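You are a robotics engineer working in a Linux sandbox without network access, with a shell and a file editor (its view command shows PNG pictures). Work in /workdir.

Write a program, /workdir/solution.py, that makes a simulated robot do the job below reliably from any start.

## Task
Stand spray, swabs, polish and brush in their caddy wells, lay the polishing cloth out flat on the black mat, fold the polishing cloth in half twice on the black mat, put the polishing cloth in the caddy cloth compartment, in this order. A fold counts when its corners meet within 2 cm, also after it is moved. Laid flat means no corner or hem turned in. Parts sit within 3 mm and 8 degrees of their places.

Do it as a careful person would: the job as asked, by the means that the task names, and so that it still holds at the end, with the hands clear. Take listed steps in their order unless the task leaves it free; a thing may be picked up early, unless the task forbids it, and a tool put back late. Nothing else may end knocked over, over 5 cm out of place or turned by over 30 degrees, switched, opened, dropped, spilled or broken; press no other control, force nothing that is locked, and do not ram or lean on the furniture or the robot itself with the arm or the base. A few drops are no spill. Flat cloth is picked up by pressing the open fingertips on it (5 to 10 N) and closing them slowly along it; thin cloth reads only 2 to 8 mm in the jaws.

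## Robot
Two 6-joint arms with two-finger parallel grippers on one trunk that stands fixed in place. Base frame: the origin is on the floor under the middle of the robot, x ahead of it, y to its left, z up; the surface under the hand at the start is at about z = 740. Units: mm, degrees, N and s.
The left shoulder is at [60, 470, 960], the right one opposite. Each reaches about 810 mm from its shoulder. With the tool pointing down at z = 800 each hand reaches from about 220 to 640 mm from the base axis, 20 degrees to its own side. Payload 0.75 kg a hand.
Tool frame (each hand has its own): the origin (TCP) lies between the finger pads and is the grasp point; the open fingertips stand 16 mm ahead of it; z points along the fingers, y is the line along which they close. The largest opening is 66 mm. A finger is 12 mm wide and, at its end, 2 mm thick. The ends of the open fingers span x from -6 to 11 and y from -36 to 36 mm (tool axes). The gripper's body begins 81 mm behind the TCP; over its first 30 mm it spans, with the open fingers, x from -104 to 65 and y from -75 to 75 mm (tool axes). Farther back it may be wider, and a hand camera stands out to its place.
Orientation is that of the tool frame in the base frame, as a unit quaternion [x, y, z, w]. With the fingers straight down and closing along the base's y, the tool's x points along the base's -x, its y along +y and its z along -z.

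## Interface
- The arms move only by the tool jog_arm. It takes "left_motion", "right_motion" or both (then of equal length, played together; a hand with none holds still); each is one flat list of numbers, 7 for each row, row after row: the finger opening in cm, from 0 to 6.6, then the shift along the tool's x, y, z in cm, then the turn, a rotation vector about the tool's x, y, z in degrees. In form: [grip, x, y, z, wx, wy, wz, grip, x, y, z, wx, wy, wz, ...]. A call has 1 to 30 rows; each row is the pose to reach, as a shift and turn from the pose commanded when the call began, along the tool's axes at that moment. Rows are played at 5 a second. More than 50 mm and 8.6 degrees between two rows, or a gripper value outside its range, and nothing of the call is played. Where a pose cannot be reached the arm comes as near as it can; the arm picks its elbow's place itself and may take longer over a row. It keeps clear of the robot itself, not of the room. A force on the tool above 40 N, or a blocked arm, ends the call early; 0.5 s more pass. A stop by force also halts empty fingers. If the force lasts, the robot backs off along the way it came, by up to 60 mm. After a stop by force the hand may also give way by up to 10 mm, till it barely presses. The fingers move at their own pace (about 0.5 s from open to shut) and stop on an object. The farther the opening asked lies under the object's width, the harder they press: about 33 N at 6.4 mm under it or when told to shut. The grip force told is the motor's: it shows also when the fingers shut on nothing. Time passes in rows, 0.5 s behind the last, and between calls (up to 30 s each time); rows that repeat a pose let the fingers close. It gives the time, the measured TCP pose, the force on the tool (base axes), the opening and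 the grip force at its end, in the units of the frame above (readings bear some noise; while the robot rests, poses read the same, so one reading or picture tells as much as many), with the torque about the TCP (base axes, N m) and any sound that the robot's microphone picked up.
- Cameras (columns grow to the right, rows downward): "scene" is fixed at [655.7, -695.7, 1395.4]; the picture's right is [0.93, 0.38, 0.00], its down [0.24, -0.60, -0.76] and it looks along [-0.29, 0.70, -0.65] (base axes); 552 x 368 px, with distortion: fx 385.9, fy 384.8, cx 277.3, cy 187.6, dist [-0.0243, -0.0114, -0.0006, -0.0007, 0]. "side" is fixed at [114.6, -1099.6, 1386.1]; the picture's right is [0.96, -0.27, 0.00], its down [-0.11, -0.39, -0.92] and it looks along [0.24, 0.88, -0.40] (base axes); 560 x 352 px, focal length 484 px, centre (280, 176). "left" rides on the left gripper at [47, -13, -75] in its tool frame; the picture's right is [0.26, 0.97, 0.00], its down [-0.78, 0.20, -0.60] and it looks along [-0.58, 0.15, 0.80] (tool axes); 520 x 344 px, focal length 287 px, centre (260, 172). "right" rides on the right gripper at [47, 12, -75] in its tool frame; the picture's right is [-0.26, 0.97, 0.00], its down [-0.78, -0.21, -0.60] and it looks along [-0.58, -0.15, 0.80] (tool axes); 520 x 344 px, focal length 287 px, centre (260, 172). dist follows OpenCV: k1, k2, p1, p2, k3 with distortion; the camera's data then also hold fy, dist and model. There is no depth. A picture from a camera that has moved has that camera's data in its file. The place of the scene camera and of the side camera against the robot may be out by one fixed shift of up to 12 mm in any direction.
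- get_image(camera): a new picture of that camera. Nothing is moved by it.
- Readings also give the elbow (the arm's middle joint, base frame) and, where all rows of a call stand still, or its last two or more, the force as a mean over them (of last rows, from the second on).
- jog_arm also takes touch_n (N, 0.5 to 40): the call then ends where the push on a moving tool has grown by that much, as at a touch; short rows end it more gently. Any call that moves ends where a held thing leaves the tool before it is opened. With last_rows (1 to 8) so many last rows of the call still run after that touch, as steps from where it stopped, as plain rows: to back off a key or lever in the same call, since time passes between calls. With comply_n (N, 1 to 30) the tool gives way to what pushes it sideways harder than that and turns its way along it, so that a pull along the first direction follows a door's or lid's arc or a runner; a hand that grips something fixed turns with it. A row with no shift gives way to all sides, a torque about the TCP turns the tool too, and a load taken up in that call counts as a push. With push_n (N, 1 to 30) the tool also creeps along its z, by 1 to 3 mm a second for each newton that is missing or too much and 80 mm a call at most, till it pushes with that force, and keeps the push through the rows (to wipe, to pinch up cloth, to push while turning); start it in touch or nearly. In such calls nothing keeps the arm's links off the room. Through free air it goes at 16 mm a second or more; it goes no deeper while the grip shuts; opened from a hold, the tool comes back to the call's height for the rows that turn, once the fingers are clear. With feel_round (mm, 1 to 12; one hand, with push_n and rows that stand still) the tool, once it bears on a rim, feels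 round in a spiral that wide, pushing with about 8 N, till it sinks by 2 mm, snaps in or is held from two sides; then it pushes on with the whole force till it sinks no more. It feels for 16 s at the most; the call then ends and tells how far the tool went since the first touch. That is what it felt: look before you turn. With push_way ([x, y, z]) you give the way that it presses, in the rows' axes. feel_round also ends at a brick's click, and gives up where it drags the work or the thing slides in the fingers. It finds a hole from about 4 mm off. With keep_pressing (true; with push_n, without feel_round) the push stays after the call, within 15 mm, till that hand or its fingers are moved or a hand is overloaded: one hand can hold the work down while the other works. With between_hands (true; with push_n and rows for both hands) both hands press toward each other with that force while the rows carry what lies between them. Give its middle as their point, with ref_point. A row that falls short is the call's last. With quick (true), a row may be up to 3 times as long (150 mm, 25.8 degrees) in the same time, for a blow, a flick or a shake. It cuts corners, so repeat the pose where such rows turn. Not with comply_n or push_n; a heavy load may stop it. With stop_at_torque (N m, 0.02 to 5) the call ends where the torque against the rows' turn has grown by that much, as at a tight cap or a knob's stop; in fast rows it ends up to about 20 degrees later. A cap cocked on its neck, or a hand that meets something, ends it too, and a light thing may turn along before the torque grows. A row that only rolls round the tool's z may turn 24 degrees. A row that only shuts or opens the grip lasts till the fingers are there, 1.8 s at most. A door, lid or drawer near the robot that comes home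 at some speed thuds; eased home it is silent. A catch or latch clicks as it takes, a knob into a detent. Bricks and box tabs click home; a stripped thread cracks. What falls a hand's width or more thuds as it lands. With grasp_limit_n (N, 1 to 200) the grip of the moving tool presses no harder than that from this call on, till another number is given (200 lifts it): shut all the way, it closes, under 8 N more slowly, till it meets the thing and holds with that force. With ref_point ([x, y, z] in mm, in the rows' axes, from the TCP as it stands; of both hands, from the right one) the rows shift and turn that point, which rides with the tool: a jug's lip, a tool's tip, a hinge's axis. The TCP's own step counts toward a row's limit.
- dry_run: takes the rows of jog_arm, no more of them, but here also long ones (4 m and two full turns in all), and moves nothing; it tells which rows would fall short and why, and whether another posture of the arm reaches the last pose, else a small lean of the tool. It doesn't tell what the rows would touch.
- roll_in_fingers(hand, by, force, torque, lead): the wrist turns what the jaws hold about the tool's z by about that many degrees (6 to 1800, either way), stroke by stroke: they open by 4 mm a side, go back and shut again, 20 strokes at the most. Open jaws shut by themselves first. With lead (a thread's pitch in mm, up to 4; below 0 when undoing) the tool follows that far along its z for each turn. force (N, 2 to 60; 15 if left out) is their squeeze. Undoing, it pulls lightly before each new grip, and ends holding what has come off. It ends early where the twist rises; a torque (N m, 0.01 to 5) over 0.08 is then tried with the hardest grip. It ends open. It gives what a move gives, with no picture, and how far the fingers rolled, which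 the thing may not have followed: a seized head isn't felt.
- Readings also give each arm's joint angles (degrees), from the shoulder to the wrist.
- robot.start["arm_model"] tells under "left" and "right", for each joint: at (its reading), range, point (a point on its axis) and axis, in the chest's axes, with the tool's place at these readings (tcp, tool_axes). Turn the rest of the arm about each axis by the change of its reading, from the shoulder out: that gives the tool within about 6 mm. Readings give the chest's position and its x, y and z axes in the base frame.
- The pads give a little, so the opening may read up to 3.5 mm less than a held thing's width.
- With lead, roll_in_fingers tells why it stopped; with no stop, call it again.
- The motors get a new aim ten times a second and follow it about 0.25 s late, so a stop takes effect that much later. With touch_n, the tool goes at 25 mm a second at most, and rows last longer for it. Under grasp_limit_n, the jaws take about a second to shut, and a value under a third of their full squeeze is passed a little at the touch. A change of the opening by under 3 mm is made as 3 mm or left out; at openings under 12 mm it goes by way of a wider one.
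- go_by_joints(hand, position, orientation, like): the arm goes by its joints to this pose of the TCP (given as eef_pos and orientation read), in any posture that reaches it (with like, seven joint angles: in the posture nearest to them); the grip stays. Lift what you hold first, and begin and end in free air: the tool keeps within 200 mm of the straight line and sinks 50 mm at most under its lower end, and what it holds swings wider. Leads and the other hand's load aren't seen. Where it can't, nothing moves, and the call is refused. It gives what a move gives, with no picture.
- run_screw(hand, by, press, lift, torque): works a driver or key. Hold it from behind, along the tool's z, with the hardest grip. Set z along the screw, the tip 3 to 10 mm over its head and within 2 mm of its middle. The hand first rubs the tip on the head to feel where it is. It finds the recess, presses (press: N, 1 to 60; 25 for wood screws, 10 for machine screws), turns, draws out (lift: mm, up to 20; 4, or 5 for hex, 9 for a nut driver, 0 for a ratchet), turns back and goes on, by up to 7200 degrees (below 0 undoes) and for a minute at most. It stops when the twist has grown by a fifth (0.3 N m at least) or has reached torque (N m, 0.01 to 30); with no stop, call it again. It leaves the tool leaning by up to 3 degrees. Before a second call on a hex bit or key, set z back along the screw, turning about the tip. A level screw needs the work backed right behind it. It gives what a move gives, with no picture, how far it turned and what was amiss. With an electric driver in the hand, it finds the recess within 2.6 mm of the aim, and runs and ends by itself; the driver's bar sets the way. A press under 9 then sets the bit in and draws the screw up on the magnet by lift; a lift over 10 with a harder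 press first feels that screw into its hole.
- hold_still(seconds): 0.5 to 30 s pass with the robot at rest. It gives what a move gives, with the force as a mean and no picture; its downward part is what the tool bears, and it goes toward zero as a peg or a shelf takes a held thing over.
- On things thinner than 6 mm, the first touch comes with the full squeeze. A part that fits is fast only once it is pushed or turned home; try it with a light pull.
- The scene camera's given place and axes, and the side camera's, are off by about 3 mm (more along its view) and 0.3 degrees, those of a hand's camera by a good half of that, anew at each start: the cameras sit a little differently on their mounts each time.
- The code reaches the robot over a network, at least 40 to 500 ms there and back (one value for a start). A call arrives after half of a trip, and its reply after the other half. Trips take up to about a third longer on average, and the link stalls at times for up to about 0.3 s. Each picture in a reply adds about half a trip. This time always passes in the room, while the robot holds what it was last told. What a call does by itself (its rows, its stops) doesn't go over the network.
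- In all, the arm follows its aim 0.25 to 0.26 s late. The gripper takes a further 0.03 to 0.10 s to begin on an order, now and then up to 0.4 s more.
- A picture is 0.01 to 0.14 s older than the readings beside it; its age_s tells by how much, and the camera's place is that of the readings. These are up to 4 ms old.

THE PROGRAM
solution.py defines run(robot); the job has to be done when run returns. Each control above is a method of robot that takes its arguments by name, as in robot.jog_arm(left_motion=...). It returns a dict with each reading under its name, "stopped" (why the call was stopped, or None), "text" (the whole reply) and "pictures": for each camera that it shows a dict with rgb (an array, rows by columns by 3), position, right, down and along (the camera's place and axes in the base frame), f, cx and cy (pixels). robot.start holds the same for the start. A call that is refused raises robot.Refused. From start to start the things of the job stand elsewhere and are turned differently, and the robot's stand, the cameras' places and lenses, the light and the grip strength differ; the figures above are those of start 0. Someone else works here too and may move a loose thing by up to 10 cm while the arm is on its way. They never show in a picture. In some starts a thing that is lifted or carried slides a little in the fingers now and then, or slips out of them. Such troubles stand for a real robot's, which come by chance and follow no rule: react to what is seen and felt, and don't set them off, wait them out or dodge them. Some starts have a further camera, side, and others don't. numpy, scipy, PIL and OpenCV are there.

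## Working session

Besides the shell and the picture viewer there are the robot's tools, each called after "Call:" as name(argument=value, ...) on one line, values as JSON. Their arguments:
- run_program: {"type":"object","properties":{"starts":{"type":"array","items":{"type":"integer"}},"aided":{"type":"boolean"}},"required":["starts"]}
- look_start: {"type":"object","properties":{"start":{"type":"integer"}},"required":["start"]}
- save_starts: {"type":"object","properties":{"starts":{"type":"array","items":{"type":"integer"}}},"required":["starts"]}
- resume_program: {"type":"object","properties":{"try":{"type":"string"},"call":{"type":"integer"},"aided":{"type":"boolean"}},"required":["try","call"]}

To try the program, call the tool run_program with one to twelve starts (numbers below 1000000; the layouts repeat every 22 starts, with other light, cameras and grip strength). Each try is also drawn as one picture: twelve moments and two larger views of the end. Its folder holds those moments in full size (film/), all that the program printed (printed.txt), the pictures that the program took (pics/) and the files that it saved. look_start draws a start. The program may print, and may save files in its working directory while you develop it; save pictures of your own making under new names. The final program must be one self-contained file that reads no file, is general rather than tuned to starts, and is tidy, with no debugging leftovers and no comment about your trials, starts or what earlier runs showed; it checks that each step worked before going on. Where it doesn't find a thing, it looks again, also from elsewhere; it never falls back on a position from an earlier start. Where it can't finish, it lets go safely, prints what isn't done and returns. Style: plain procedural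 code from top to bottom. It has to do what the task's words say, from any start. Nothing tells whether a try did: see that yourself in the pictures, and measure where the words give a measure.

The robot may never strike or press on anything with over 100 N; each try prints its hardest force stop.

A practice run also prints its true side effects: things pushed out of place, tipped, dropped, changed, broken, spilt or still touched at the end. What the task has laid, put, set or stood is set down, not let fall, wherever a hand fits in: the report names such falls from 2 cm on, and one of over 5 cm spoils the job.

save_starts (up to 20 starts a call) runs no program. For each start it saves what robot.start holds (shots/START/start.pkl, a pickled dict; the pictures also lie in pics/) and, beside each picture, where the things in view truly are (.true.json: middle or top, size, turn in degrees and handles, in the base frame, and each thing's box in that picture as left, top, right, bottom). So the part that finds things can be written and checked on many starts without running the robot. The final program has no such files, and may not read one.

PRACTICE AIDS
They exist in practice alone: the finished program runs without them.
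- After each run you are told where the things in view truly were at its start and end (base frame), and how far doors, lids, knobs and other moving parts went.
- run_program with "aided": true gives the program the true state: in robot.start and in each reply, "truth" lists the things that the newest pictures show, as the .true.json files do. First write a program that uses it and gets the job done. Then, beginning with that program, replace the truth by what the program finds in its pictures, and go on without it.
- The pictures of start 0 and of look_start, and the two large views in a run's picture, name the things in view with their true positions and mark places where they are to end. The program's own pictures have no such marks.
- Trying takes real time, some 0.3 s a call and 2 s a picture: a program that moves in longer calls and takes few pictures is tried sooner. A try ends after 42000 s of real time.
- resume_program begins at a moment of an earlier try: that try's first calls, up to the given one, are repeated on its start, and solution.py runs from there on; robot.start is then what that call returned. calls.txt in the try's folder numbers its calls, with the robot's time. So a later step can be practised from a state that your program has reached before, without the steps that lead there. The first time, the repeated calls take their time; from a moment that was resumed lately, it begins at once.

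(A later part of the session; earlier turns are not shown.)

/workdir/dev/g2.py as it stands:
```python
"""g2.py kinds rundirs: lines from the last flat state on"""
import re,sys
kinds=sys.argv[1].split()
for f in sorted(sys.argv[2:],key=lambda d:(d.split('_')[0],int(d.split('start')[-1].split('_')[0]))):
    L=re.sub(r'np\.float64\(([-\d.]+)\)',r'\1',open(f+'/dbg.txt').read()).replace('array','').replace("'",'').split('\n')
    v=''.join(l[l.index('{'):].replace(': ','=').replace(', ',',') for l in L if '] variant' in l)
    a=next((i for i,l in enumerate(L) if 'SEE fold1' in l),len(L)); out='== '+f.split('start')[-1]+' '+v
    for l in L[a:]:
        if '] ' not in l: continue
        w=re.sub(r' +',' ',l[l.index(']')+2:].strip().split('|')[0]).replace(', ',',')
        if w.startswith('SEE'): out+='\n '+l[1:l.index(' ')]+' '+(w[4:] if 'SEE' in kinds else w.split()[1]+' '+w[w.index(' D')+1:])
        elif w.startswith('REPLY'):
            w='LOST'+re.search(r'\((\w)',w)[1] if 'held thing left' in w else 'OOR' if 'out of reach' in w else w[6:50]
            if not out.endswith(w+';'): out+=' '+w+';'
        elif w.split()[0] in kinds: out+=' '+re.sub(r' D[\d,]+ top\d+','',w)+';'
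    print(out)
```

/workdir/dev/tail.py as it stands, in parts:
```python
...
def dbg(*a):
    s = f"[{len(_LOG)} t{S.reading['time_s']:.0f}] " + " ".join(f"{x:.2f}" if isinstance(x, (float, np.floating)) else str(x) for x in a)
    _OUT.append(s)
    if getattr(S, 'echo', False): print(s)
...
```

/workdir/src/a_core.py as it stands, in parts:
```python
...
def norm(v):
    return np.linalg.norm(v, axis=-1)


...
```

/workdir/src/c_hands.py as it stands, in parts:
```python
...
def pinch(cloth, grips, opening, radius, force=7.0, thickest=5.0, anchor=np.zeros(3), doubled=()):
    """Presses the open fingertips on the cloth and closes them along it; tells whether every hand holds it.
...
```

```bash
cd /workdir; python3 dev/g2.py 'TRY shut thick half' runs/034_* | sed -E 's/\([-0-9,]+\)//g; s/ top[0-9]+//g' | cut -c1-260
```

```text
== 55 {kind=press,lift=45,hs=42,inner=30}
 248 fold1 D4,6,296,298,295,299   TRY tent 3.20; TRY pressed; shut [3.2,6.2];
 301 miss D3,5,290,292,290,292  LOSTl; shut [3.5,4.5]; half [3.5,4.5];
 434 fold2 D5,10,7,6,11,6   shut [3.5];
 480 stow D4,10,10,7,12,9  
== 77 {kind=press60,lift=30,hs=42,inner=20}
 249 fold1 D6,6,297,298,293,302   TRY tent 3.50; TRY pressed; shut [3.5,9.3];
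 299 miss D4,4,290,293,289,294  LOSTr; shut [3.2,3.8]; half [3.2,3.8]; stopped in row 11 (left hand): the force on ;
 432 fold2 D21,4,7,16,4,17   shut [2.2];
 478 stow D21,7,6,16,5,20  
== 99 {kind=air,lift=30,hs=42,inner=30}
 250 fold1 D9,5,297,298,294,301   TRY tent 4.30; TRY air [ 0.1 0.3 -0.1]; shut [4.3,3.7]; half [4.3,3.7];
 395 fold2 D16,4,10,10,8,10   shut [2.2];
 441 stow D17,5,15,9,12,11  
== 121 {kind=scoop,lift=0,hs=42,inner=20}
 247 fold1 D4,5,295,298,295,299   shut [2.5,2.5]; half [2.5,2.5];
 394 fold2 D39,8,32,26,24,22   shut [0.0];
 423 stow D38,7,30,26,24,22   shut [0.0];
 452 stow D38,6,30,25,25,22   shut [0.0];
 481 stow D38,6,29,26,24,23   shut [5.2,3.4];
 532 turn D37,11,148,156,157,147  shut [2.7,0.0];
== 143 {kind=press,lift=30,hs=34,inner=30}
 248 fold1 D6,6,297,298,293,302   TRY tent 2.60; TRY pressed; shut [2.6,3.4]; half [2.6,3.4];
 394 fold2 D132,157,2,92,156,132  
== 165 {kind=press60,lift=15,hs=34,inner=20}
 246 fold1 D5,4,297,298,295,300   TRY tent 3.10; TRY pressed; shut [3.1,3.4]; half [3.1,3.4];
 393 fold2 D29,9,11,31,3,39  
== 187 {kind=air,lift=45,hs=34,inner=30}
 246 fold1 D8,8,296,298,295,300   TRY tent 3.40; OOR; TRY air [-2.4 -0. 6.9]; shut [3.4,2.0];
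 302 miss D2,22,280,296,297,279  LOSTl; shut [2.8,3.9]; half [2.8,3.9];
 434 fold2 D5,23,30,18,18,33  
== 209 {kind=scoop,lift=0,hs=34,inner=20}
 247 fold1 D6,6,297,298,293,301   shut [3.8,2.4]; half [3.4,2.4];
 393 fold2 D23,7,13,32,16,31  
== 231 {kind=press,lift=60,hs=50,inner=30}
 247 fold1 D9,7,296,297,292,300   TRY tent 3.80; OOR; TRY pressed; OOR; shut [3.8,31.9];
 303 miss D7,5,289,290,285,293 
== 253 {kind=press60,lift=45,hs=50,inner=20}
 247 fold1 D4,8,297,298,296,299   TRY tent 3.40; OOR; TRY pressed; OOR; shut [3.4,33.0];
 301 miss D4,4,287,291,287,291  LOSTr; shut [3.9,3.9]; half [3.9,3.9]; LOSTl;
 434 fold2 D9,9,7,15,8,13   shut [2.1];
 481 stow D11,26,41,20,29,37  
== 275 {kind=air,lift=20,hs=50,inner=30}
 247 fold1 D4,6,297,297,296,297   TRY tent 3.10; TRY air [0.1 0.5 0.2]; shut [3.1,4.2]; half [3.1,4.2];
 393 fold2 D14,11,11,4,17,9   shut [2.3];
 440 stow D16,12,18,11,25,10  
== 297 {kind=scoop,lift=0,hs=50,inner=20}
 256 fold1 D5,8,297,298,295,300   shut [3.4,3.1]; half [3.4,2.8];
 401 fold2 D130,150,18,94,161,129  
```

```bash
cd /workdir; cat > dev/lays.py <<'E'
import re,sys,numpy as np
R={}
for f in sorted(sys.argv[1:],key=lambda d:int(d.split('start')[-1])):
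    L=re.sub(r'np\.float64\(([-\d.]+)\)',r'\1',open(f+'/dbg.txt').read()).split('\n'); on=False
    for l in L:
        on=on or '] half' in l
        m=re.search(r'\] (LAY \w+|hang|SEE fold2|STOW \d+|SEE stow)',l)
        if m and on:
            c=np.array([eval(x) for x in re.findall(r'\(-?\d+,-?\d+,-?\d+\)',l.split('|')[0])])
            if len(c)!=4: continue
            x=-c[:,2] if m[1]=='hang' else c[:,0]
            D=max(np.linalg.norm(a-b) for a in c for b in c)
            R.setdefault(m[1],{}).setdefault(f.split('start')[-1],'%3d%4d%4d|%2d'%(x[3]-x[0],x[2]-x[0],x[1]-x[0],min(D,99)))
S=list(next(iter(R.values())))
print(' '*12+''.join('%16s'%s for s in S))
for k,v in R.items(): print('%-12s'%k+''.join('%16s'%v.get(s,'') for s in S))
E
python3 dev/lays.py runs/034_start{55,77,99,165,187,209,253,275}
```

```text
                          55              77              99             165             187             209             253             275
hang            2   2   0|28   16   2  -1|34    7   0  -5|37   17  -5 -11|50    3   1 -17|36   21  14  -4|35    6   3   0|26    3   2  -2|26
LAY base        6  10   9|10   17   9  10|21    9  12  10|13   23   1  -1|37    4  14  -3|23   28   7  18|28   10  13  12|14    5   9   7| 9
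LAY low         7   6   3| 7   16  21  27|27    7   4   2|13   24   2   1|42    6   9 -11|34   71  68  62|71    6   7   7|18   16  17  16|17
LAY lowvert     9  14  14|15   17  10  20|20   15  20  22|22   35  13  17|43    4   9  14|17   74  93  97|97   11  11  14|18   11  17  17|18
LAY tipdrag     7   9   9|11   15   7   7|20    7   8   5|10   27   1   0|39    5   9 -10|26   27  47  37|48    9   6  10|14    8  10   7|11
LAY steep      10  20  25|25   23  26  34|34   13  26  34|34   31  25  35|41    5  10  16|18   66  72  86|86   12  18  21|26   13  21  31|31
LAY fast        7   9   9|11   22  10  12|27   10  12  11|13   26   0  -1|39    4  10  -6|21   29  44  40|45    9  10  14|19   10  10   7|11
LAY wide        4   9   8|10   20   7  10|23    6   9   8|11   24   0   0|34    5  12  -5|22   29   7  12|29    8   7   9|15    6   9   6|11
LAY middrag     4   8   3| 9   21   8   8|35    4   4   0| 9   23  -4  -7|44  -22   3 -21|34   30  30  17|30    7   7   6|13  -19   7  -1|26
LAY back       10  11  10|11   25  15  16|30   13  18  18|18   26   2  -1|42    5  16   3|24   30  53  49|54   10  14  17|20   10  16  13|19
LAY lean        7  14   8|16   24  24  21|27   10   8   3|12   26   6   1|45    3   1 -27|43   31  53  40|54    8   9   6|16   10  17  12|21
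LAY roll        5  10   5|11   19   4   5|22   15   4   6|17   24   1  -5|38    4   6 -14|35   22 -12  -9|35    7   2  -2|15   12  13   7|17
SEE fold2       5  10   2|11   18   4   5|21   14   4   6|16   24   0  -8|40    3   8 -11|33   23  -6  -5|33    5   5   1|16   13  14   5|17
STOW 0          5   9   1|10   19   5   5|22   15   4   5|17                                                    6   7   3|17   13  14   4|18
STOW 4          5  10   1|11   20   4   4|22   13   3   4|15                                                    7   7   2|17   12  13   3|17
STOW 7          5   9   1|11   19   5   4|21   14   3   4|16                                                    7   5  -9|18   11  12   2|17
STOW 10         4   7   0| 9   19   5   1|21   14   3   3|17                                                    8  11  -4|28   12  12   3|19
STOW 13         4   8   0|11   18   6   0|21   14   3   2|16                                                    5   1 -22|39   10  15   3|21
STOW 17         3   6  -1|11   19   6   3|22   12   2   3|17                                                    9   5 -18|42   10  12   2|24
STOW 99         3   6  -1|11   17   5   2|21   11   2   2|17                                                    7   9 -15|41   10  12   2|25
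SEE stow        3   6  -1|11   18   5   2|21   13   4   4|18                                                    6   5 -19|41   10  12   2|25
```

```bash
cd /workdir
cat dev/near.py; python3 dev/near.py view/a.png 4 1 1 right 034_start99:"TRY tent" 2>&1 | tail -1; grep -hE 'TRY|shut' runs/034_start{99,275,187,165,55,253}/dbg.txt | grep -E 'TRY|top' | sed -E 's/np\.float64\(([-0-9.]+)\)/\1/g' | cut -c1-100; grep -h 'out of reach' runs/034_start{187,253}/dbg.txt | head -2 | cut -c1-400
```

```text
"""near.py out cols crop scale cam rundir:marker ... : picture of that camera taken last before each marker line"""
import sys,re,cv2,numpy as np
sys.path.insert(0,'/workdir/dev'); from replay import *
out,cols,crop,scale,cam=sys.argv[1:6]; x0,y0,x1,y1=map(int,crop.split(',')); tiles=[]
for a in sys.argv[6:]:
    d,marker=a.split(':'); _,log,_=load(d)
    for m in re.finditer(r'\[(\d+) t\d+\] (%s)(.*)'%marker,open(d+'/dbg.txt').read()):
        f=[r['pictures'][cam]['file'] for _,_,r in log[:int(m[1])] if cam in r['pictures']][-1]
        im=cv2.imread(f).astype(np.float32)[y0:y1,x0:x1]; b,g,r=np.moveaxis(im,-1,0); k=((b-r)>25)&(b>90); L=cv2.GaussianBlur(im.mean(2),(0,0),0.8)
        if k.sum()>100: e=np.clip(175+(L-np.median(L[k]))*2.5,30,255); im=np.where(k[...,None],np.stack([e,e*0.9,e*0.7],-1),im)
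        im=cv2.resize(im.astype(np.uint8),None,fx=float(scale),fy=float(scale),interpolation=cv2.INTER_CUBIC if float(scale)>1 else cv2.INTER_AREA)
        cv2.putText(im,d.split('start')[-1]+' '+(m[2]+m[3])[:24],(4,14),0,0.45,(0,255,255),1); tiles.append(im)
cols=int(cols); tiles+=[tiles[0]*0]*(-len(tiles)%cols)
cv2.imwrite(out,np.vstack([np.hstack(tiles[i:i+cols]) for i in range(0,len(tiles),cols)]))
ValueError: not enough values to unpack (expected 4, got 1)
[268 t370] TRY tent 4.30  D7,5,285,286,282,289 top45
[276 t376] TRY air [ 0.1  0.3 -0.1] 
[279 t381] shut [4.3, 3.7]  D4,4,246,246,245,246 top44
[266 t417] TRY tent 3.10  D3,5,284,286,284,286 top38
[274 t424] TRY air [0.1 0.5 0.2] 
[277 t429] shut [3.1, 4.2]  D3,6,246,249,246,248 top38
[265 t367] TRY tent 3.40  D8,6,282,285,281,287 top61
[276 t375] TRY air [-2.4 -0.   6.9] 
[279 t380] shut [3.4, 2.0]  D8,22,261,279,275,265 top61
[265 t406] TRY tent 3.10  D5,5,285,287,282,289 top31
[274 t415] TRY pressed D5,4,284,287,282,288 top31
[277 t424] shut [3.1, 3.4]  D23,4,247,263,246,264 top31
[266 t406] TRY tent 3.20  D4,5,289,292,288,292 top52
[275 t415] TRY pressed D4,5,289,292,289,293 top52
[278 t424] shut [3.2, 6.2]  D4,5,267,270,267,271 top52
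[266 t371] TRY tent 3.40  D4,5,275,276,273,278 top61
[275 t376] TRY pressed D4,6,274,275,273,277 top61
[278 t382] shut [3.4, 33.0]  D4,4,269,272,268,272 top61
[271 t371]    REPLY None ['right hand out of reach, approached as far as the arm can: row 1 (row 1: the arm would meet the other arm; short by 8.0 mm and 0.0 degrees)']
[272 t372]    REPLY None ['right hand out of reach, approached as far as the arm can: row 1 (row 1: the arm would meet the other arm; short by 6.0 mm and 0.0 degrees)']
```

```bash
cd /workdir; python3 dev/near.py view/a.png 3 60,20,460,320 1 right 'runs/034_start99:TRY|shut.*top' 'runs/034_start275:TRY|shut.*top' 'runs/034_start55:TRY tent|shut.*top' 'runs/034_start77:TRY tent'
```

```text
(no output)
```

View /workdir/view/a.png

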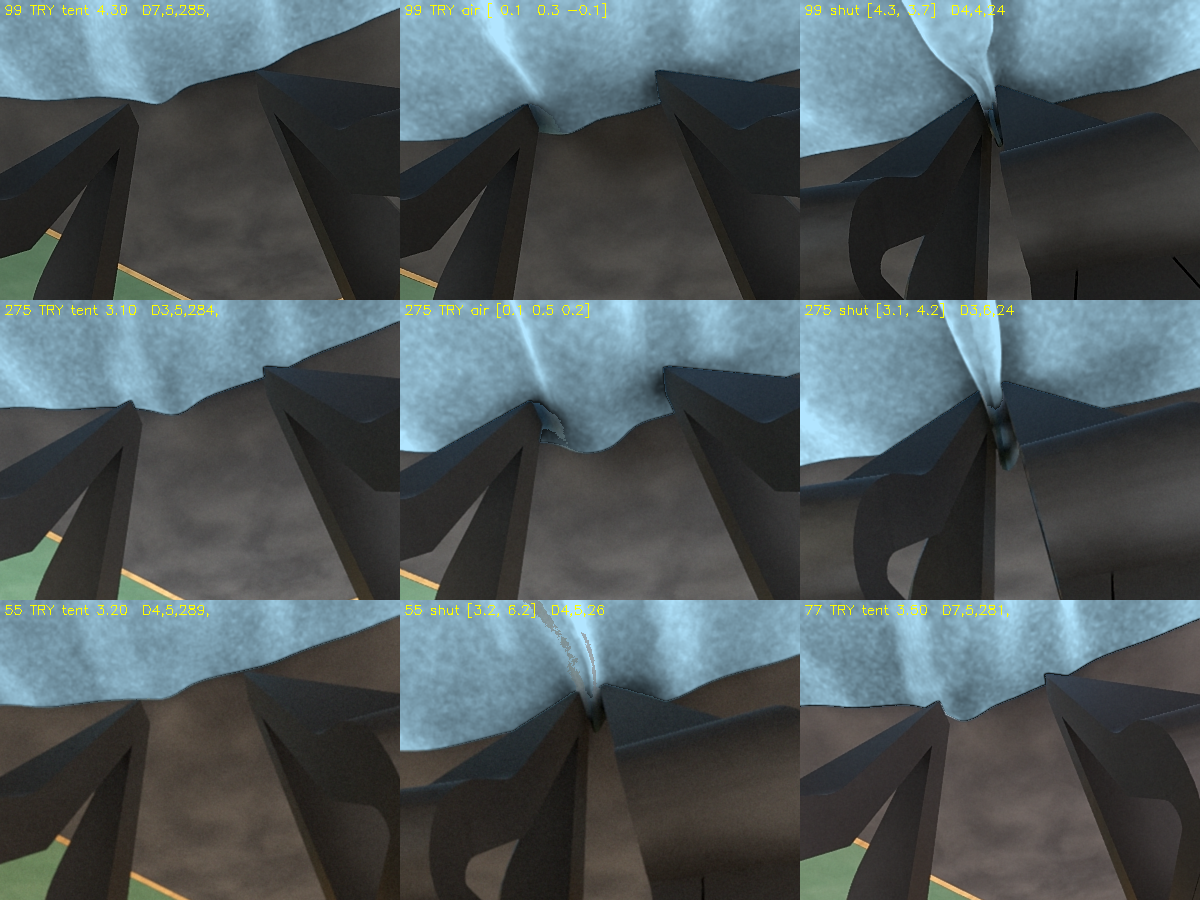

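```bash
cd /workdir; cat src/b_bottles.py; sed -E 's/np\.float64\(([-0-9.]+)\)/\1/g' runs/033_start32/dbg.txt | cut -c1-150 | head -60
```

```text
# ---------------------------------------------------------------- finding the bottles

# body and cap: radius, lowest and highest point of the cylinder; hold: height of the grasp point
BOTTLES = {
    "spray": SimpleNamespace(body=(16.0, 3, 73), cap=(6.0, 92, 102), colours=("white", "blue"), hold=64),
    "swabs": SimpleNamespace(body=(13.0, 3, 70), cap=(13.5, 72, 82), colours=("green", "white"), hold=62),
    "polish": SimpleNamespace(body=(12.0, 3, 55), cap=(7.5, 63, 74), colours=("yellow", "black"), hold=52),
    "brush": SimpleNamespace(body=(8.8, 3, 55), cap=(7.7, 66, 80), colours=("red", "black"), hold=52),
}
# the mix of red, green and blue in which each colour stands out from table, mat and caddy
INK = {"white": (0, 0, 1), "blue": (-1, 0, 1), "green": (-1, 1, 0), "yellow": (0, 1, -1), "red": (1, -1, 0),
       "black": (0, -1, 0)}


def colour_map(view, colour):
    """How much each pixel has this colour, from 0 to 1."""
    r, g, b = np.moveaxis(view.rgb / view.light[..., None], -1, 0)
    if colour == "blue":
        return ramp(b - g, 0.22, 0.38) * ramp(b - r, 0.35, 0.55)
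    if colour == "green":
        return ramp(g - np.maximum(r, b), 0.25, 0.5)
    if colour == "yellow":
        return ramp(g - b, 0.44, 0.62) * ramp(-np.abs(r - g - 0.3), -0.4, -0.28)
    if colour == "red":
        return ramp(r - g, 0.42, 0.7) * ramp(b - g, -0.5, -0.38)
    if colour == "black":
        return ramp(-view.light, -160, -125) * ramp(-view.colourful, -0.5, -0.33)
    return ramp(view.light, 125, 160) * ramp(-view.colourful, -0.38, -0.25)


def bottle_evidence(view, name, feet, axis):
    """For each foot: how well the picture shows this bottle there, and how much of it is in sight."""
    bottle = BOTTLES[name]
    body, cap = (colour_map(view, colour) for colour in bottle.colours)
    if name == "spray":
        body = np.maximum(body, cap)
    height = (view.p - feet) @ axis
    towards = view.p - feet - height[:, None] * axis
    distance, towards = norm(towards), unit(towards)
    side = np.cross(axis, towards)

    def share(image, places, hiding):
        h, t, s = np.array(places, float).T[..., None]
        pixels = project(view, feet + h[..., None] * axis + t[..., None] * towards + s[..., None] * side)
        seen = sample(view.free, pixels, 0)
        for radius, low, top in hiding:
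            for level in np.linspace(low, top, 4):
                way = (level - h) / (height - h)
                seen = seen * ((way < 0) | (np.hypot(t + way * (distance - t), s * (1 - way)) > radius + 1))
        return (sample(image, pixels) * seen).sum(0) / np.maximum(seen.sum(0), 1), seen.mean(0)

    radius, _, top = bottle.body
    heights = np.linspace(18, top - 4, 6)
    inner, seen = share(body, [(h, t * radius, s * radius) for h in heights
                               for t, s in ((0.7, -0.6), (0.9, 0), (0.7, 0.6))], [bottle.cap])
    outer, _ = share(body, [(h, 0, s * (radius + 5)) for h in heights for s in (-1, 1)]
                     + [(0, radius + 6, 0), (0, radius + 12, 0)], [bottle.body, bottle.cap])
    radius, _, top = bottle.cap
    crown, cap_seen = share(cap, [(top - 2, *(radius * 0.6 * direction(a))) for a in range(6)], [])
    return np.sqrt(np.maximum(inner - outer, 0) * (0.05 + 0.95 * crown)), seen * cap_seen


def search_bottle(views, name, centre=(450, 150), half=(290, 470), lying=False):
    """The best score, foot and axis for a bottle standing or lying in an area of the table."""
    radius, _, top = BOTTLES[name].body
    middles = at(table_grid(centre, half, 3.0).reshape(-1, 2), TABLE + (radius if lying else top / 2))
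    coloured = sum(sample(colour_map(view, colour), project(view, middles), 0) for view in views
                   for colour in BOTTLES[name].colours if colour != "black")
    x, y = to_frame(frame("mat"), middles).T
    middles = middles[(coloured > 0.4) & (x > -280) & (y < 560)]
    axes = at(direction(np.radians(np.arange(0, 360, 10))).T, 0) if lying else UP[None]
    best = (0.0, None, None)
    for axis in axes if len(middles) else []:
        feet = middles - axis * top / 2
        fits, seen = np.moveaxis([bottle_evidence(view, name, feet, axis) for view in views], 1, 0)
        score = (fits * seen).sum(0) / (seen.sum(0) + 0.2)
        if score.max() > best[0]:
            best = (score.max(), feet[score.argmax()], axis)
    dbg("search", name, lying, *best)
    return best


def bottle_outline(name, foot, axis, eye):
    """Points on the silhouette of body and cap as seen from eye, the way along it and the way into it."""
    towards = eye - foot - ((eye - foot) @ axis) * axis
    distance, towards = norm(towards), unit(towards)
    side = np.cross(axis, towards)
    rows = []
    for (radius, low, top), end in ((BOTTLES[name].body, 1), (BOTTLES[name].cap, -1)):
        angle = np.arccos(min(radius / distance, 0.95))
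        for sign in (-1, 1):
            outward = np.cos(angle) * towards + sign * np.sin(angle) * side
            rows += [(foot + h * axis + radius * outward, axis, -outward) for h in np.linspace(low + 2, top - 2, 10 + 5 * end)]
        for angle in np.linspace(-1.1, 1.1, 13):
            outward = end * (np.cos(angle) * towards + np.sin(angle) * side)
            rim = foot + (1.5 if end > 0 else top - 0.3) * axis + (radius - 0.2) * outward
            rows.append((rim, np.cross(axis, outward), -outward))
    return np.moveaxis(np.array(rows), 1, 0)


def fit_bottle(view, name, foot, axis, shifts, turns, spans=(6, 4, 2.5)):
    """Fits a bottle's silhouette. The rows of shifts and turns span one sigma of its freedom.

    The turns are about the grasp point. Returns foot, axis and the share of the outline that fits.
    """
    freedom = np.array([np.r_[v, 0, 0, 0] for v in shifts] + [np.r_[0, 0, 0, v] for v in turns])
    hold = BOTTLES[name].hold
    body, cap = (view.rgb @ INK[colour] for colour in BOTTLES[name].colours)

    def placed(v):
        change = v @ freedom
        turned = rot(change[3:]) @ axis
        return foot + change[:3] + hold * (axis - turned), turned

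    x = np.zeros(len(freedom))
    for span in spans:
        points, tangents, inward = bottle_outline(name, *placed(x), view.p)
        pixels = project(view, points)
        normals = unit((project(view, points + tangents) - pixels)[:, ::-1] * [-1, 1])
        normals *= np.sign(((project(view, points + inward) - pixels) * normals).sum(1))[:, None]
        offsets = np.arange(-span - 3, span + 3.1, 0.5)
        lines = pixels[:, None] + normals[:, None] * offsets[:, None]
        free = sample(view.free, lines) > 0.99
        profiles = np.r_[sample(body, lines[:43]), sample(cap, lines[43:])]
        found, shift = strongest_step(profiles, free[:, :-12] & free[:, 12:], offsets, 10)
        edges = pixels + normals * shift[:, None]

        def residual(v):
            return ((project(view, bottle_outline(name, *placed(v), view.p)[0]) - edges) * normals).sum(1)[found]

        x, _ = robust_fit(residual, x, np.zeros(len(x)), np.eye(len(x)), span / 2, span / 3)
    return (*placed(x), (np.abs(residual(x)) < 1.5).sum() / max(free[:, 6:-6].all(1).sum(), 20))


def sight_bottle(view, name, reach=130):
    """Updates a standing bottle's place from one picture; tells whether it was seen."""
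    score, *found = search_bottle([view], name, S.bottles[name][0][:2], (reach, reach))
    if score > 0.4:
        foot, axis, quality = fit_bottle(view, name, *found, 3 * np.eye(3)[:2], [])
        dbg("sight", name, foot, quality, truth(TRUE[name]) and truth(TRUE[name])["centre"])
        S.bottles[name] = (foot, axis) if quality > 0.4 else found
    return score > 0.4


def survey():
    """Looks over the table until every bottle that is not in its well has been seen."""
    names = [name for name in BOTTLES if name not in S.filled]
    views = []
    for x, yaw in ((320, 0.0), (450, -0.5), (290, -1.2), (580, None)):
        views += [calibrate(snap_at("left", at((x, y), TABLE + 30), 340, yaw, 0.36)) for y in range(420, -90, -100)]
        best = {name: search_bottle(views, name) for name in names}
        for name in names:
            if best[name][0] < 0.55:
                best[name] = max(best[name], search_bottle(views, name, lying=True), key=lambda option: option[0])
            S.bottles[name] = best[name][1:] if best[name][0] > 0.25 else None
        if min(option[0] for option in best.values()) > 0.5:
            return


# ---------------------------------------------------------------- standing the bottles in their wells

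def well_rim(name):
    return at(from_frame(frame("caddy"), WELLS[name][:2]), CADDY_TOP)


def other_bottles(name):
    """Place, radius and top of every other bottle."""
    return [(place[0][:2], BOTTLES[other].body[0], place[0][2] + BOTTLES[other].cap[2] * place[1][2])
            for other, place in S.bottles.items() if other != name and place]


def grasp_axes(name, point):
    """The most upright reachable tool axes that keep the open fingers away from the other bottles."""
    outward = heading(point - SHOULDER["left"])
    best = (-np.inf, None)
    for turn in np.radians(np.arange(-75, 76, 7.5)):
        for lean in np.radians(np.arange(0, 41, 4)):
            axes = tool_axes(outward + turn, lean)
            if all(reachable("left", point + rise * UP, axes) for rise in (0, 50, 110)):
                room = 25.0
                for xy, radius, top in other_bottles(name):
                    x, y = np.abs(to_frame(np.r_[point[:2], outward + turn], xy))
                    spread = BOTTLES[name].body[0] + 16 + 0.45 * max(top + TIP - point[2], 0)
                    room = min(room, norm(np.maximum([x - 18, y - spread], 0)) - radius)
                best = max(best, (room - 4 * abs(turn) - 60 * lean, axes), key=lambda option: option[0])
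                break
    return best[1]


def creep(hand, goal, axes, step=4.0, free_above=0.0):
    """Goes straight down in short steps while working off the sideways error.

    Below the height free_above it ends where the hand no longer follows; tells whether it arrived.
    """
    height = pose(hand)[0][2]
    while height > goal[2] + 0.01:
        height = max(height - step, goal[2])
        free = pose(hand)[0][2] > free_above
        lag = pose(hand)[0][2] - aim(hand)[0][2]
        rebase(hand, np.array([0.7, 0.7, 0.7 * free]), 0.3 * free)
        if go(hand, at(goal, height), axes, speed=5 * step + 5) or (not free and lag > 7):
            return False
    return abs(pose(hand)[0][2] - goal[2]) < 4


def pick_standing(name):
    """Takes a standing bottle; returns its foot and axis in the tool's frame, or None."""
    bottle = BOTTLES[name]
    opening = min(2 * bottle.body[0] + 26, OPEN)
    for _ in range(4):
        foot = S.bottles[name][0]
        point = foot + bottle.hold * UP
        axes = grasp_axes(name, point)
        if axes is None:
            return None
        above = max([TABLE + bottle.cap[2]] + [top for xy, _, top in other_bottles(name) if norm(xy - foot[:2]) < 110])
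        back = -35 * direction(heading(-axes[:, 0]))
        travel("left", at(point[:2] + back, above + 45), axes, TABLE + 150, opening=OPEN)
        if not sight_bottle(look("left"), name):
            return None
        if norm(S.bottles[name][0] - foot) > 20:
            continue
        foot = S.bottles[name][0]
        go("left", at(foot, above + 30), axes, 120, opening)
        settle({"left": (at(foot, above + 30), axes)}, 2.5, 2)
        if not sight_bottle(look("left"), name, 24) or norm(S.bottles[name][0] - foot) > 8:
            continue
        point = S.bottles[name][0] + bottle.hold * UP
        if go("left", point + 16 * UP, axes, 70):
            go("left", at(point, above + 45))
            continue
        creep("left", point, axes, 8)
        settle({"left": (point, axes)}, 1.8, 2)
        set_grip("left", 2 * bottle.body[0] + 6, 2)
        set_grip("left", 0, 4)
        p, axes = pose("left")
        dbg("grip", name, grip_width("left"), p - point, S.reading["left_finger_force"])
        if holding(name):
            in_tool = axes.T @ (S.bottles[name][0] - p)
            return in_tool - [0, (in_tool + bottle.hold * axes[2])[1], 0], axes[2]
        set_grip("left", opening)
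        go("left", at(point, above + 45))
    return None


def holding(name):
    return -6 < grip_width("left") - 2 * BOTTLES[name].body[0] < 3


def carry_route(name, start, end):
    """A short way for a bottle's foot that stays low and clear of the other bottles."""
    best = (np.inf, None, None)
    for via in [(start + end) / 2] + list(table_grid((start + end) / 2, (150, 150), 30).reshape(-1, 2)):
        route = np.r_[np.linspace(start, via, 20), np.linspace(via, end, 20)]
        height = CADDY_TOP + 32
        for xy, radius, top in other_bottles(name):
            if norm(route - xy).min() < min(radius + 44, norm(start - xy) - 1, norm(end - xy) - 1):
                height = max(height, top + 28)
        cost = norm(via - start) + norm(end - via) + 5 * height + 1000 * (not 220 < norm(via - SHOULDER["left"][:2]) < 570)
        best = min(best, (cost, via, height), key=lambda option: option[0])
    return best[1:]


def upright_axes(held, yaw):
    """Tool axes that hold the bottle upright, with the fingers closing across the heading yaw."""
    up = held[1]
    across = unit(np.array([0.0, 1.0, 0.0]) - up[1] * up)
    return rz(yaw) @ np.array([np.cross(across, up), across, up])


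def measure_held(name, held):
    """Looks at the bottle in the hand and at the caddy; returns the bottle's foot and axis in the tool's frame."""
    view = look("left")
    p, axes = pose("left")
    fits = []
    for slide, swing in [(0, 0)] + [(slide, swing) for slide in (0, 7, 14, 21) for swing in (0, -0.15, 0.15)]:
        turn = ry(swing)
        fits.append(fit_bottle(view, name, p + axes @ turn @ (held[0] - slide * held[1]), axes @ turn @ held[1],
                               axes.T * [[3], [1.5], [3]], axes.T[:2] * [[0.015], [0.04]], (10, 6, 4, 2.5)))
        if fits[0][2] > 0.7:
            break
    foot, axis, quality = max(fits, key=lambda fit: fit[2])
    dbg("held", name, axes.T @ (foot - p), axes.T @ axis * 57, quality, len(fits), view.hits, "off", foot - well_rim(name), truth(TRUE[name]))
    return (axes.T @ (foot - p), axes.T @ axis) if quality > 0.5 else held


def insert(name, held):
    """Carries the held bottle to its well and stands it in; tells whether it went home."""
    p, axes = pose("left")
    start = (p + axes @ held[0])[:2]
    via, height = carry_route(name, start, well_rim(name)[:2])
    yaw = frame("caddy")[2]
    first, last = aim("left")[1], upright_axes(held, yaw)
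    middle = rot(rotvec(last @ first.T) / 2) @ first
    for xy, turned in ((start, first), (via, middle), (well_rim(name), last)):
        go("left", at(xy, height + 6) - turned @ held[0], turned, 130)
        if not holding(name):
            return False
        rebase("left", 0.5, 0.3)
    for _ in range(3):
        for gap in (30, 12, 3):
            axes = upright_axes(held, yaw)
            goal = well_rim(name) + gap * UP - axes @ held[0]
            if pose("left")[0][2] > goal[2] + 24:
                go("left", goal + 14 * UP, axes, 70)
            creep("left", goal, axes, 6 if gap > 10 else 3, free_above=goal[2] - gap + 10)
            held = measure_held(name, held)
        goal = well_rim(name) - axes @ held[0]
        if not creep("left", goal - 14 * UP, axes, 3, free_above=goal[2] + 10):
            dbg("blocked", pose("left")[0] - goal, S.reading["left_wrist_force"])
            feel = {"feel_round": 4} if pose("left")[0][2] > goal[2] - 5 else {}
            play({"left": [(*aim("left"), 0)] * 8}, push_n=7, push_way=[float(v) for v in -axes[2]], **feel)
            rebase("left")
        dbg("sunk", pose("left")[0] - goal, S.reading["left_wrist_force"])
        loosen("caddy", 1.5, 0.01)
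        if pose("left")[0][2] < goal[2] - 8 and norm((pose("left")[0] - goal)[:2]) < 7.5:
            creep("left", at(pose("left")[0], goal[2] - 30), axes, 4, free_above=np.inf)
            dbg("home", pose("left")[0] - goal, S.reading["left_wrist_force"], truth(TRUE[name]))
            return True
        go("left", goal + 30 * UP, axes, 70)
        held = measure_held(name, held)
        if not holding(name):
            return False
        if norm(held[1] - first.T @ UP) > 0.09:
            break
    stand_back(name, held, (start, via), height, heading(-first[:, 0]))
    return False


def stand_back(name, held, route, height, yaw):
    """Stands the held bottle on the table where it came from."""
    axes = upright_axes(held, yaw)
    for xy in (well_rim(name), *route[::-1]):
        go("left", at(xy, height + 6) - axes @ held[0], axes, 130)
        rebase("left", 0.5, 0.3)
    goal = at(route[0], TABLE) - axes @ held[0]
    creep("left", goal - 8 * UP, axes, 4, free_above=goal[2] + 4)


def seated(name):
    """Looks whether the bottle stands on the floor of its well."""
    seat = at(well_rim(name), CADDY_FLOOR)
    view = calibrate(snap_at("left", seat + 40 * UP, 230, frame("caddy")[2] - 0.9, row=-0.15))
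    foot, _, quality = fit_bottle(view, name, seat, UP, np.diag([0.7, 0.7, 5.0]), [])
    shown = bottle_evidence(view, name, seat[None], UP)[0][0]
    dbg("seated", name, foot - seat, quality, shown, truth(TRUE[name]), truth("disc") and truth("disc")["centre"])
    return shown > 0.12 and quality > 0.33 and foot[2] < seat[2] + 4


def stand_bottle(name):
    for _ in range(6):
        if not S.bottles.get(name):
            survey()
        held = S.bottles[name] and S.bottles[name][1][2] > 0.5 and pick_standing(name)
        home = held and insert(name, held)
        rebase("left", np.array([0.7, 0.7, 0.5]))
        go("left", aim("left")[0], opening=2 * BOTTLES[name].body[0] + 22)
        go("left", at(aim("left")[0], TABLE + 170), speed=120)
        set_grip("left", OPEN, 2)
        if home and seated(name):
            S.filled.add(name)
            S.bottles[name] = (at(well_rim(name), CADDY_FLOOR), UP)
            return
        dbg("RETRY", name, held, home, truth(TRUE[name]))
        S.bottles[name] = None
    raise Unfinished(f"the {name} would not go into its well")
[0 t0] variant {'two': 60.0, 'lead': 0, 'early': 0.7, 'more': 3}
[22 t32] caddy [472.  246.   -0.1] 0.69 [475.0, 235.0, 753.0]
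[35 t43] search spray False 0.74 [397.  46. 740.] [0. 0. 1.]
[35 t43] search swabs False 0.78 [364. -41. 740.] [0. 0. 1.]
[35 t43] search polish False 0.92 [316. 430. 740.] [0. 0. 1.]
[35 t43] search brush False 0.87 [430. 421. 740.] [0. 0. 1.]
[37 t47] search spray False 0.83 [402.  48. 740.] [0. 0. 1.]
[37 t47] sight spray [401.2  48.6 740. ] 1.00 [405.0, 45.0, 791.0]
[40 t49] search spray False 0.79 [401.2  48.6 740. ] [0. 0. 1.]
[40 t49] sight spray [401.  49. 740.] 1.00 [405.0, 45.0, 791.0]
[48 t59] grip spray 30.00 [ 1.8  1.1 -0.8] 20.80
[55 t67] held spray [-1.3 -0.5 63.1] [ -0.    1.2 -57. ] 1.00 1 [0, 26, 14] off [ 5.5 -2.3 33.6] {'name': 'spray bottle', 'centre': [565.0, 325.0, 851
[60 t71] held spray [-1.3 -0.4 63.9] [ -0.5   1.2 -57. ] 1.02 1 [0, 16, 10] off [-0.2 -0.4 10.6] {'name': 'spray bottle', 'centre': [559.0, 326.0, 828
[64 t74] held spray [-1.5 -0.4 64.2] [ -0.4   1.2 -57. ] 1.00 1 [0, 14, 3] off [-0.7  0.9  1.6] {'name': 'spray bottle', 'centre': [558.0, 326.0, 819.
[70 t80] sunk [ -0.1  -0.2 -14.2] [-0.3, 0.2, 1.6]
[74 t84] home [  1.1  -0.3 -23.1] [-0.5, 2.2, 10.4] {'name': 'spray bottle', 'centre': [560.0, 325.0, 795.0], 'size': [32.0, 32.0, 102.0], 'yaw': -28.
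[79 t90] seated spray [-0.2  0.1 -0.5] 0.76 0.00 {'name': 'spray bottle', 'centre': [559.0, 326.0, 795.0], 'size': [32.0, 32.0, 102.0], 'yaw': -28.0, 
[79 t90] RETRY spray (array([ 0.1, -0.2, 63.2]), array([ 0.,  0., -1.])) True {'name': 'spray bottle', 'centre': [559.0, 326.0, 795.0], 'size': [32.0,
[91 t102] search spray False 0.60 [553. 331. 740.] [0. 0. 1.]
[91 t102] search swabs False 0.79 [364. -41. 740.] [0. 0. 1.]
[91 t102] search polish False 0.88 [316. 430. 740.] [0. 0. 1.]
[91 t102] search brush False 0.87 [430. 424. 740.] [0. 0. 1.]
[93 t107] search spray False 0.46 [555. 330. 740.] [0. 0. 1.]
[93 t107] sight spray [554.8 330.6 740. ] 0.77 [559.0, 326.0, 795.0]
[96 t109] search spray False 0.60 [554.8 330.6 740. ] [0. 0. 1.]
[96 t109] sight spray [553.6 330.9 740. ] 0.71 [559.0, 326.0, 795.0]
[102 t117] grip spray 30.00 [-0.4 -0.4 -0.9] 21.60
[107 t121] held spray [-4.4 -0.9 59. ] [  3.4   0.8 -56.9] 0.97 1 [0, 26, 7] off [ 7.1 -2.5 38.5] {'name': 'spray bottle', 'centre': [561.0, 326.0, 85
[114 t127] held spray [-3.7 -0.5 58.6] [  4.    0.8 -56.9] 1.00 1 [0, 16, 1] off [ 0.2 -0.4 12.3] {'name': 'spray bottle', 'centre': [557.0, 327.0, 82
[119 t131] cal left [0, 11, 2] [0, 14, 24] 1.95 False
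[119 t131] held spray [-2.2 -0.2 60.1] [  3.4   0.6 -56.9] 1.00 1 [0, 11, 2] off [-1.9  0.3 -3.1] {'name': 'spray bottle', 'centre': [557.0, 327.0, 81
[123 t135] blocked [ 3.5 -1.  -3.4] [3.3, -1.6, 15.9]
[124 t135]    REPLY stopped in row 8 (left hand): it sank and bears again, or is held from two sides; the commanded pose is now the measured one ['the
[124 t138] sunk [  1.    0.1 -22.7] [5.9, -2.9, 3.5]
[126 t140] home [  2.   -0.2 -22.6] [-5.0, 1.6, 4.7] {'name': 'spray bottle', 'centre': [561.0, 326.0, 796.0], 'size': [32.0, 32.0, 102.0], 'yaw': -18
[131 t146] seated spray [-1.3 -0.1 -3.4] 0.76 0.00 {'name': 'spray bottle', 'centre': [556.0, 328.0, 795.0], 'size': [32.0, 32.0, 102.0], 'yaw': -16.0
[131 t146] RETRY spray (array([-0.1,  0.2, 63.1]), array([-0., -0., -1.])) True {'name': 'spray bottle', 'centre': [556.0, 328.0, 795.0], 'size': [32.
[143 t157] search spray False 0.60 [550. 334. 740.] [0. 0. 1.]
[143 t157] search swabs False 0.79 [364. -41. 740.] [0. 0. 1.]
[143 t157] search polish False 0.88 [316. 430. 740.] [0. 0. 1.]
[143 t157] search brush False 0.88 [430. 424. 740.] [0. 0. 1.]
[145 t163] search spray False 0.40 [549. 336. 740.] [0. 0. 1.]
[148 t166] RETRY spray None None {'name': 'spray bottle', 'centre': [556.0, 328.0, 795.0], 'size': [32.0, 32.0, 102.0], 'yaw': -16.0, 'tilt': 0, 'foot
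[160 t176] search spray False 0.60 [550. 334. 740.] [0. 0. 1.]
[160 t176] search swabs False 0.79 [364. -41. 740.] [0. 0. 1.]
[160 t176] search polish False 0.91 [316. 430. 740.] [0. 0. 1.]
[160 t176] search brush False 0.87 [427. 424. 740.] [0. 0. 1.]
[162 t181] search spray False 0.42 [546. 333. 740.] [0. 0. 1.]
[162 t181] sight spray [547.5 333.1 740. ] 0.56 [556.0, 328.0, 795.0]
[164 t183] search spray False 0.41 [550.5 333.1 740. ] [0. 0. 1.]
[164 t183] sight spray [550.3 333.  740. ] 0.77 [556.0, 328.0, 795.0]
[170 t190] grip spray 30.00 [-0.3 -0.3 -0.6] 21.10
[176 t195] held spray [-4.7 -0.2 60.2] [  5.2   0.6 -56.8] 0.76 1 [0, 25, 15] off [ 6.  -0.5 34.5] {'name': 'spray bottle', 'centre': [555.0, 329.0, 8
[181 t200] held spray [-4.9 -0.1 59.5] [  5.8   1.  -56.7] 1.00 1 [0, 15, 10] off [ 2.3 -2.  14.1] {'name': 'spray bottle', 'centre': [556.0, 327.0, 8
[186 t204] held spray [-4.7 -0.  59.3] [  5.8   1.  -56.7] 0.97 1 [0, 11, 5] off [-0.7 -0.1  0.8] {'name': 'spray bottle', 'centre': [555.0, 328.0, 81
[191 t209] blocked [ 1.5 -0.5 -3.6] [2.5, -0.5, 14.6]
[192 t209]    REPLY stopped in row 8 (left hand): it sank and bears again, or is held from two sides; the commanded pose is now the measured one ['the
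[192 t212] sunk [  0.8  -0.1 -22.5] [-2.8, 0.7, 1.5]
[194 t214] home [  1.3  -0.3 -22.3] [-11.8, 3.7, 6.1] {'name': 'spray bottle', 'centre': [556.0, 328.0, 796.0], 'size': [32.0, 32.0, 102.0], 'yaw': -6
[199 t220] seated spray [-0.8 -0.2 -0.5] 0.74 0.00 {'name': 'spray bottle', 'centre': [555.0, 328.0, 795.0], 'size': [32.0, 32.0, 102.0], 'yaw': -6.0,
```

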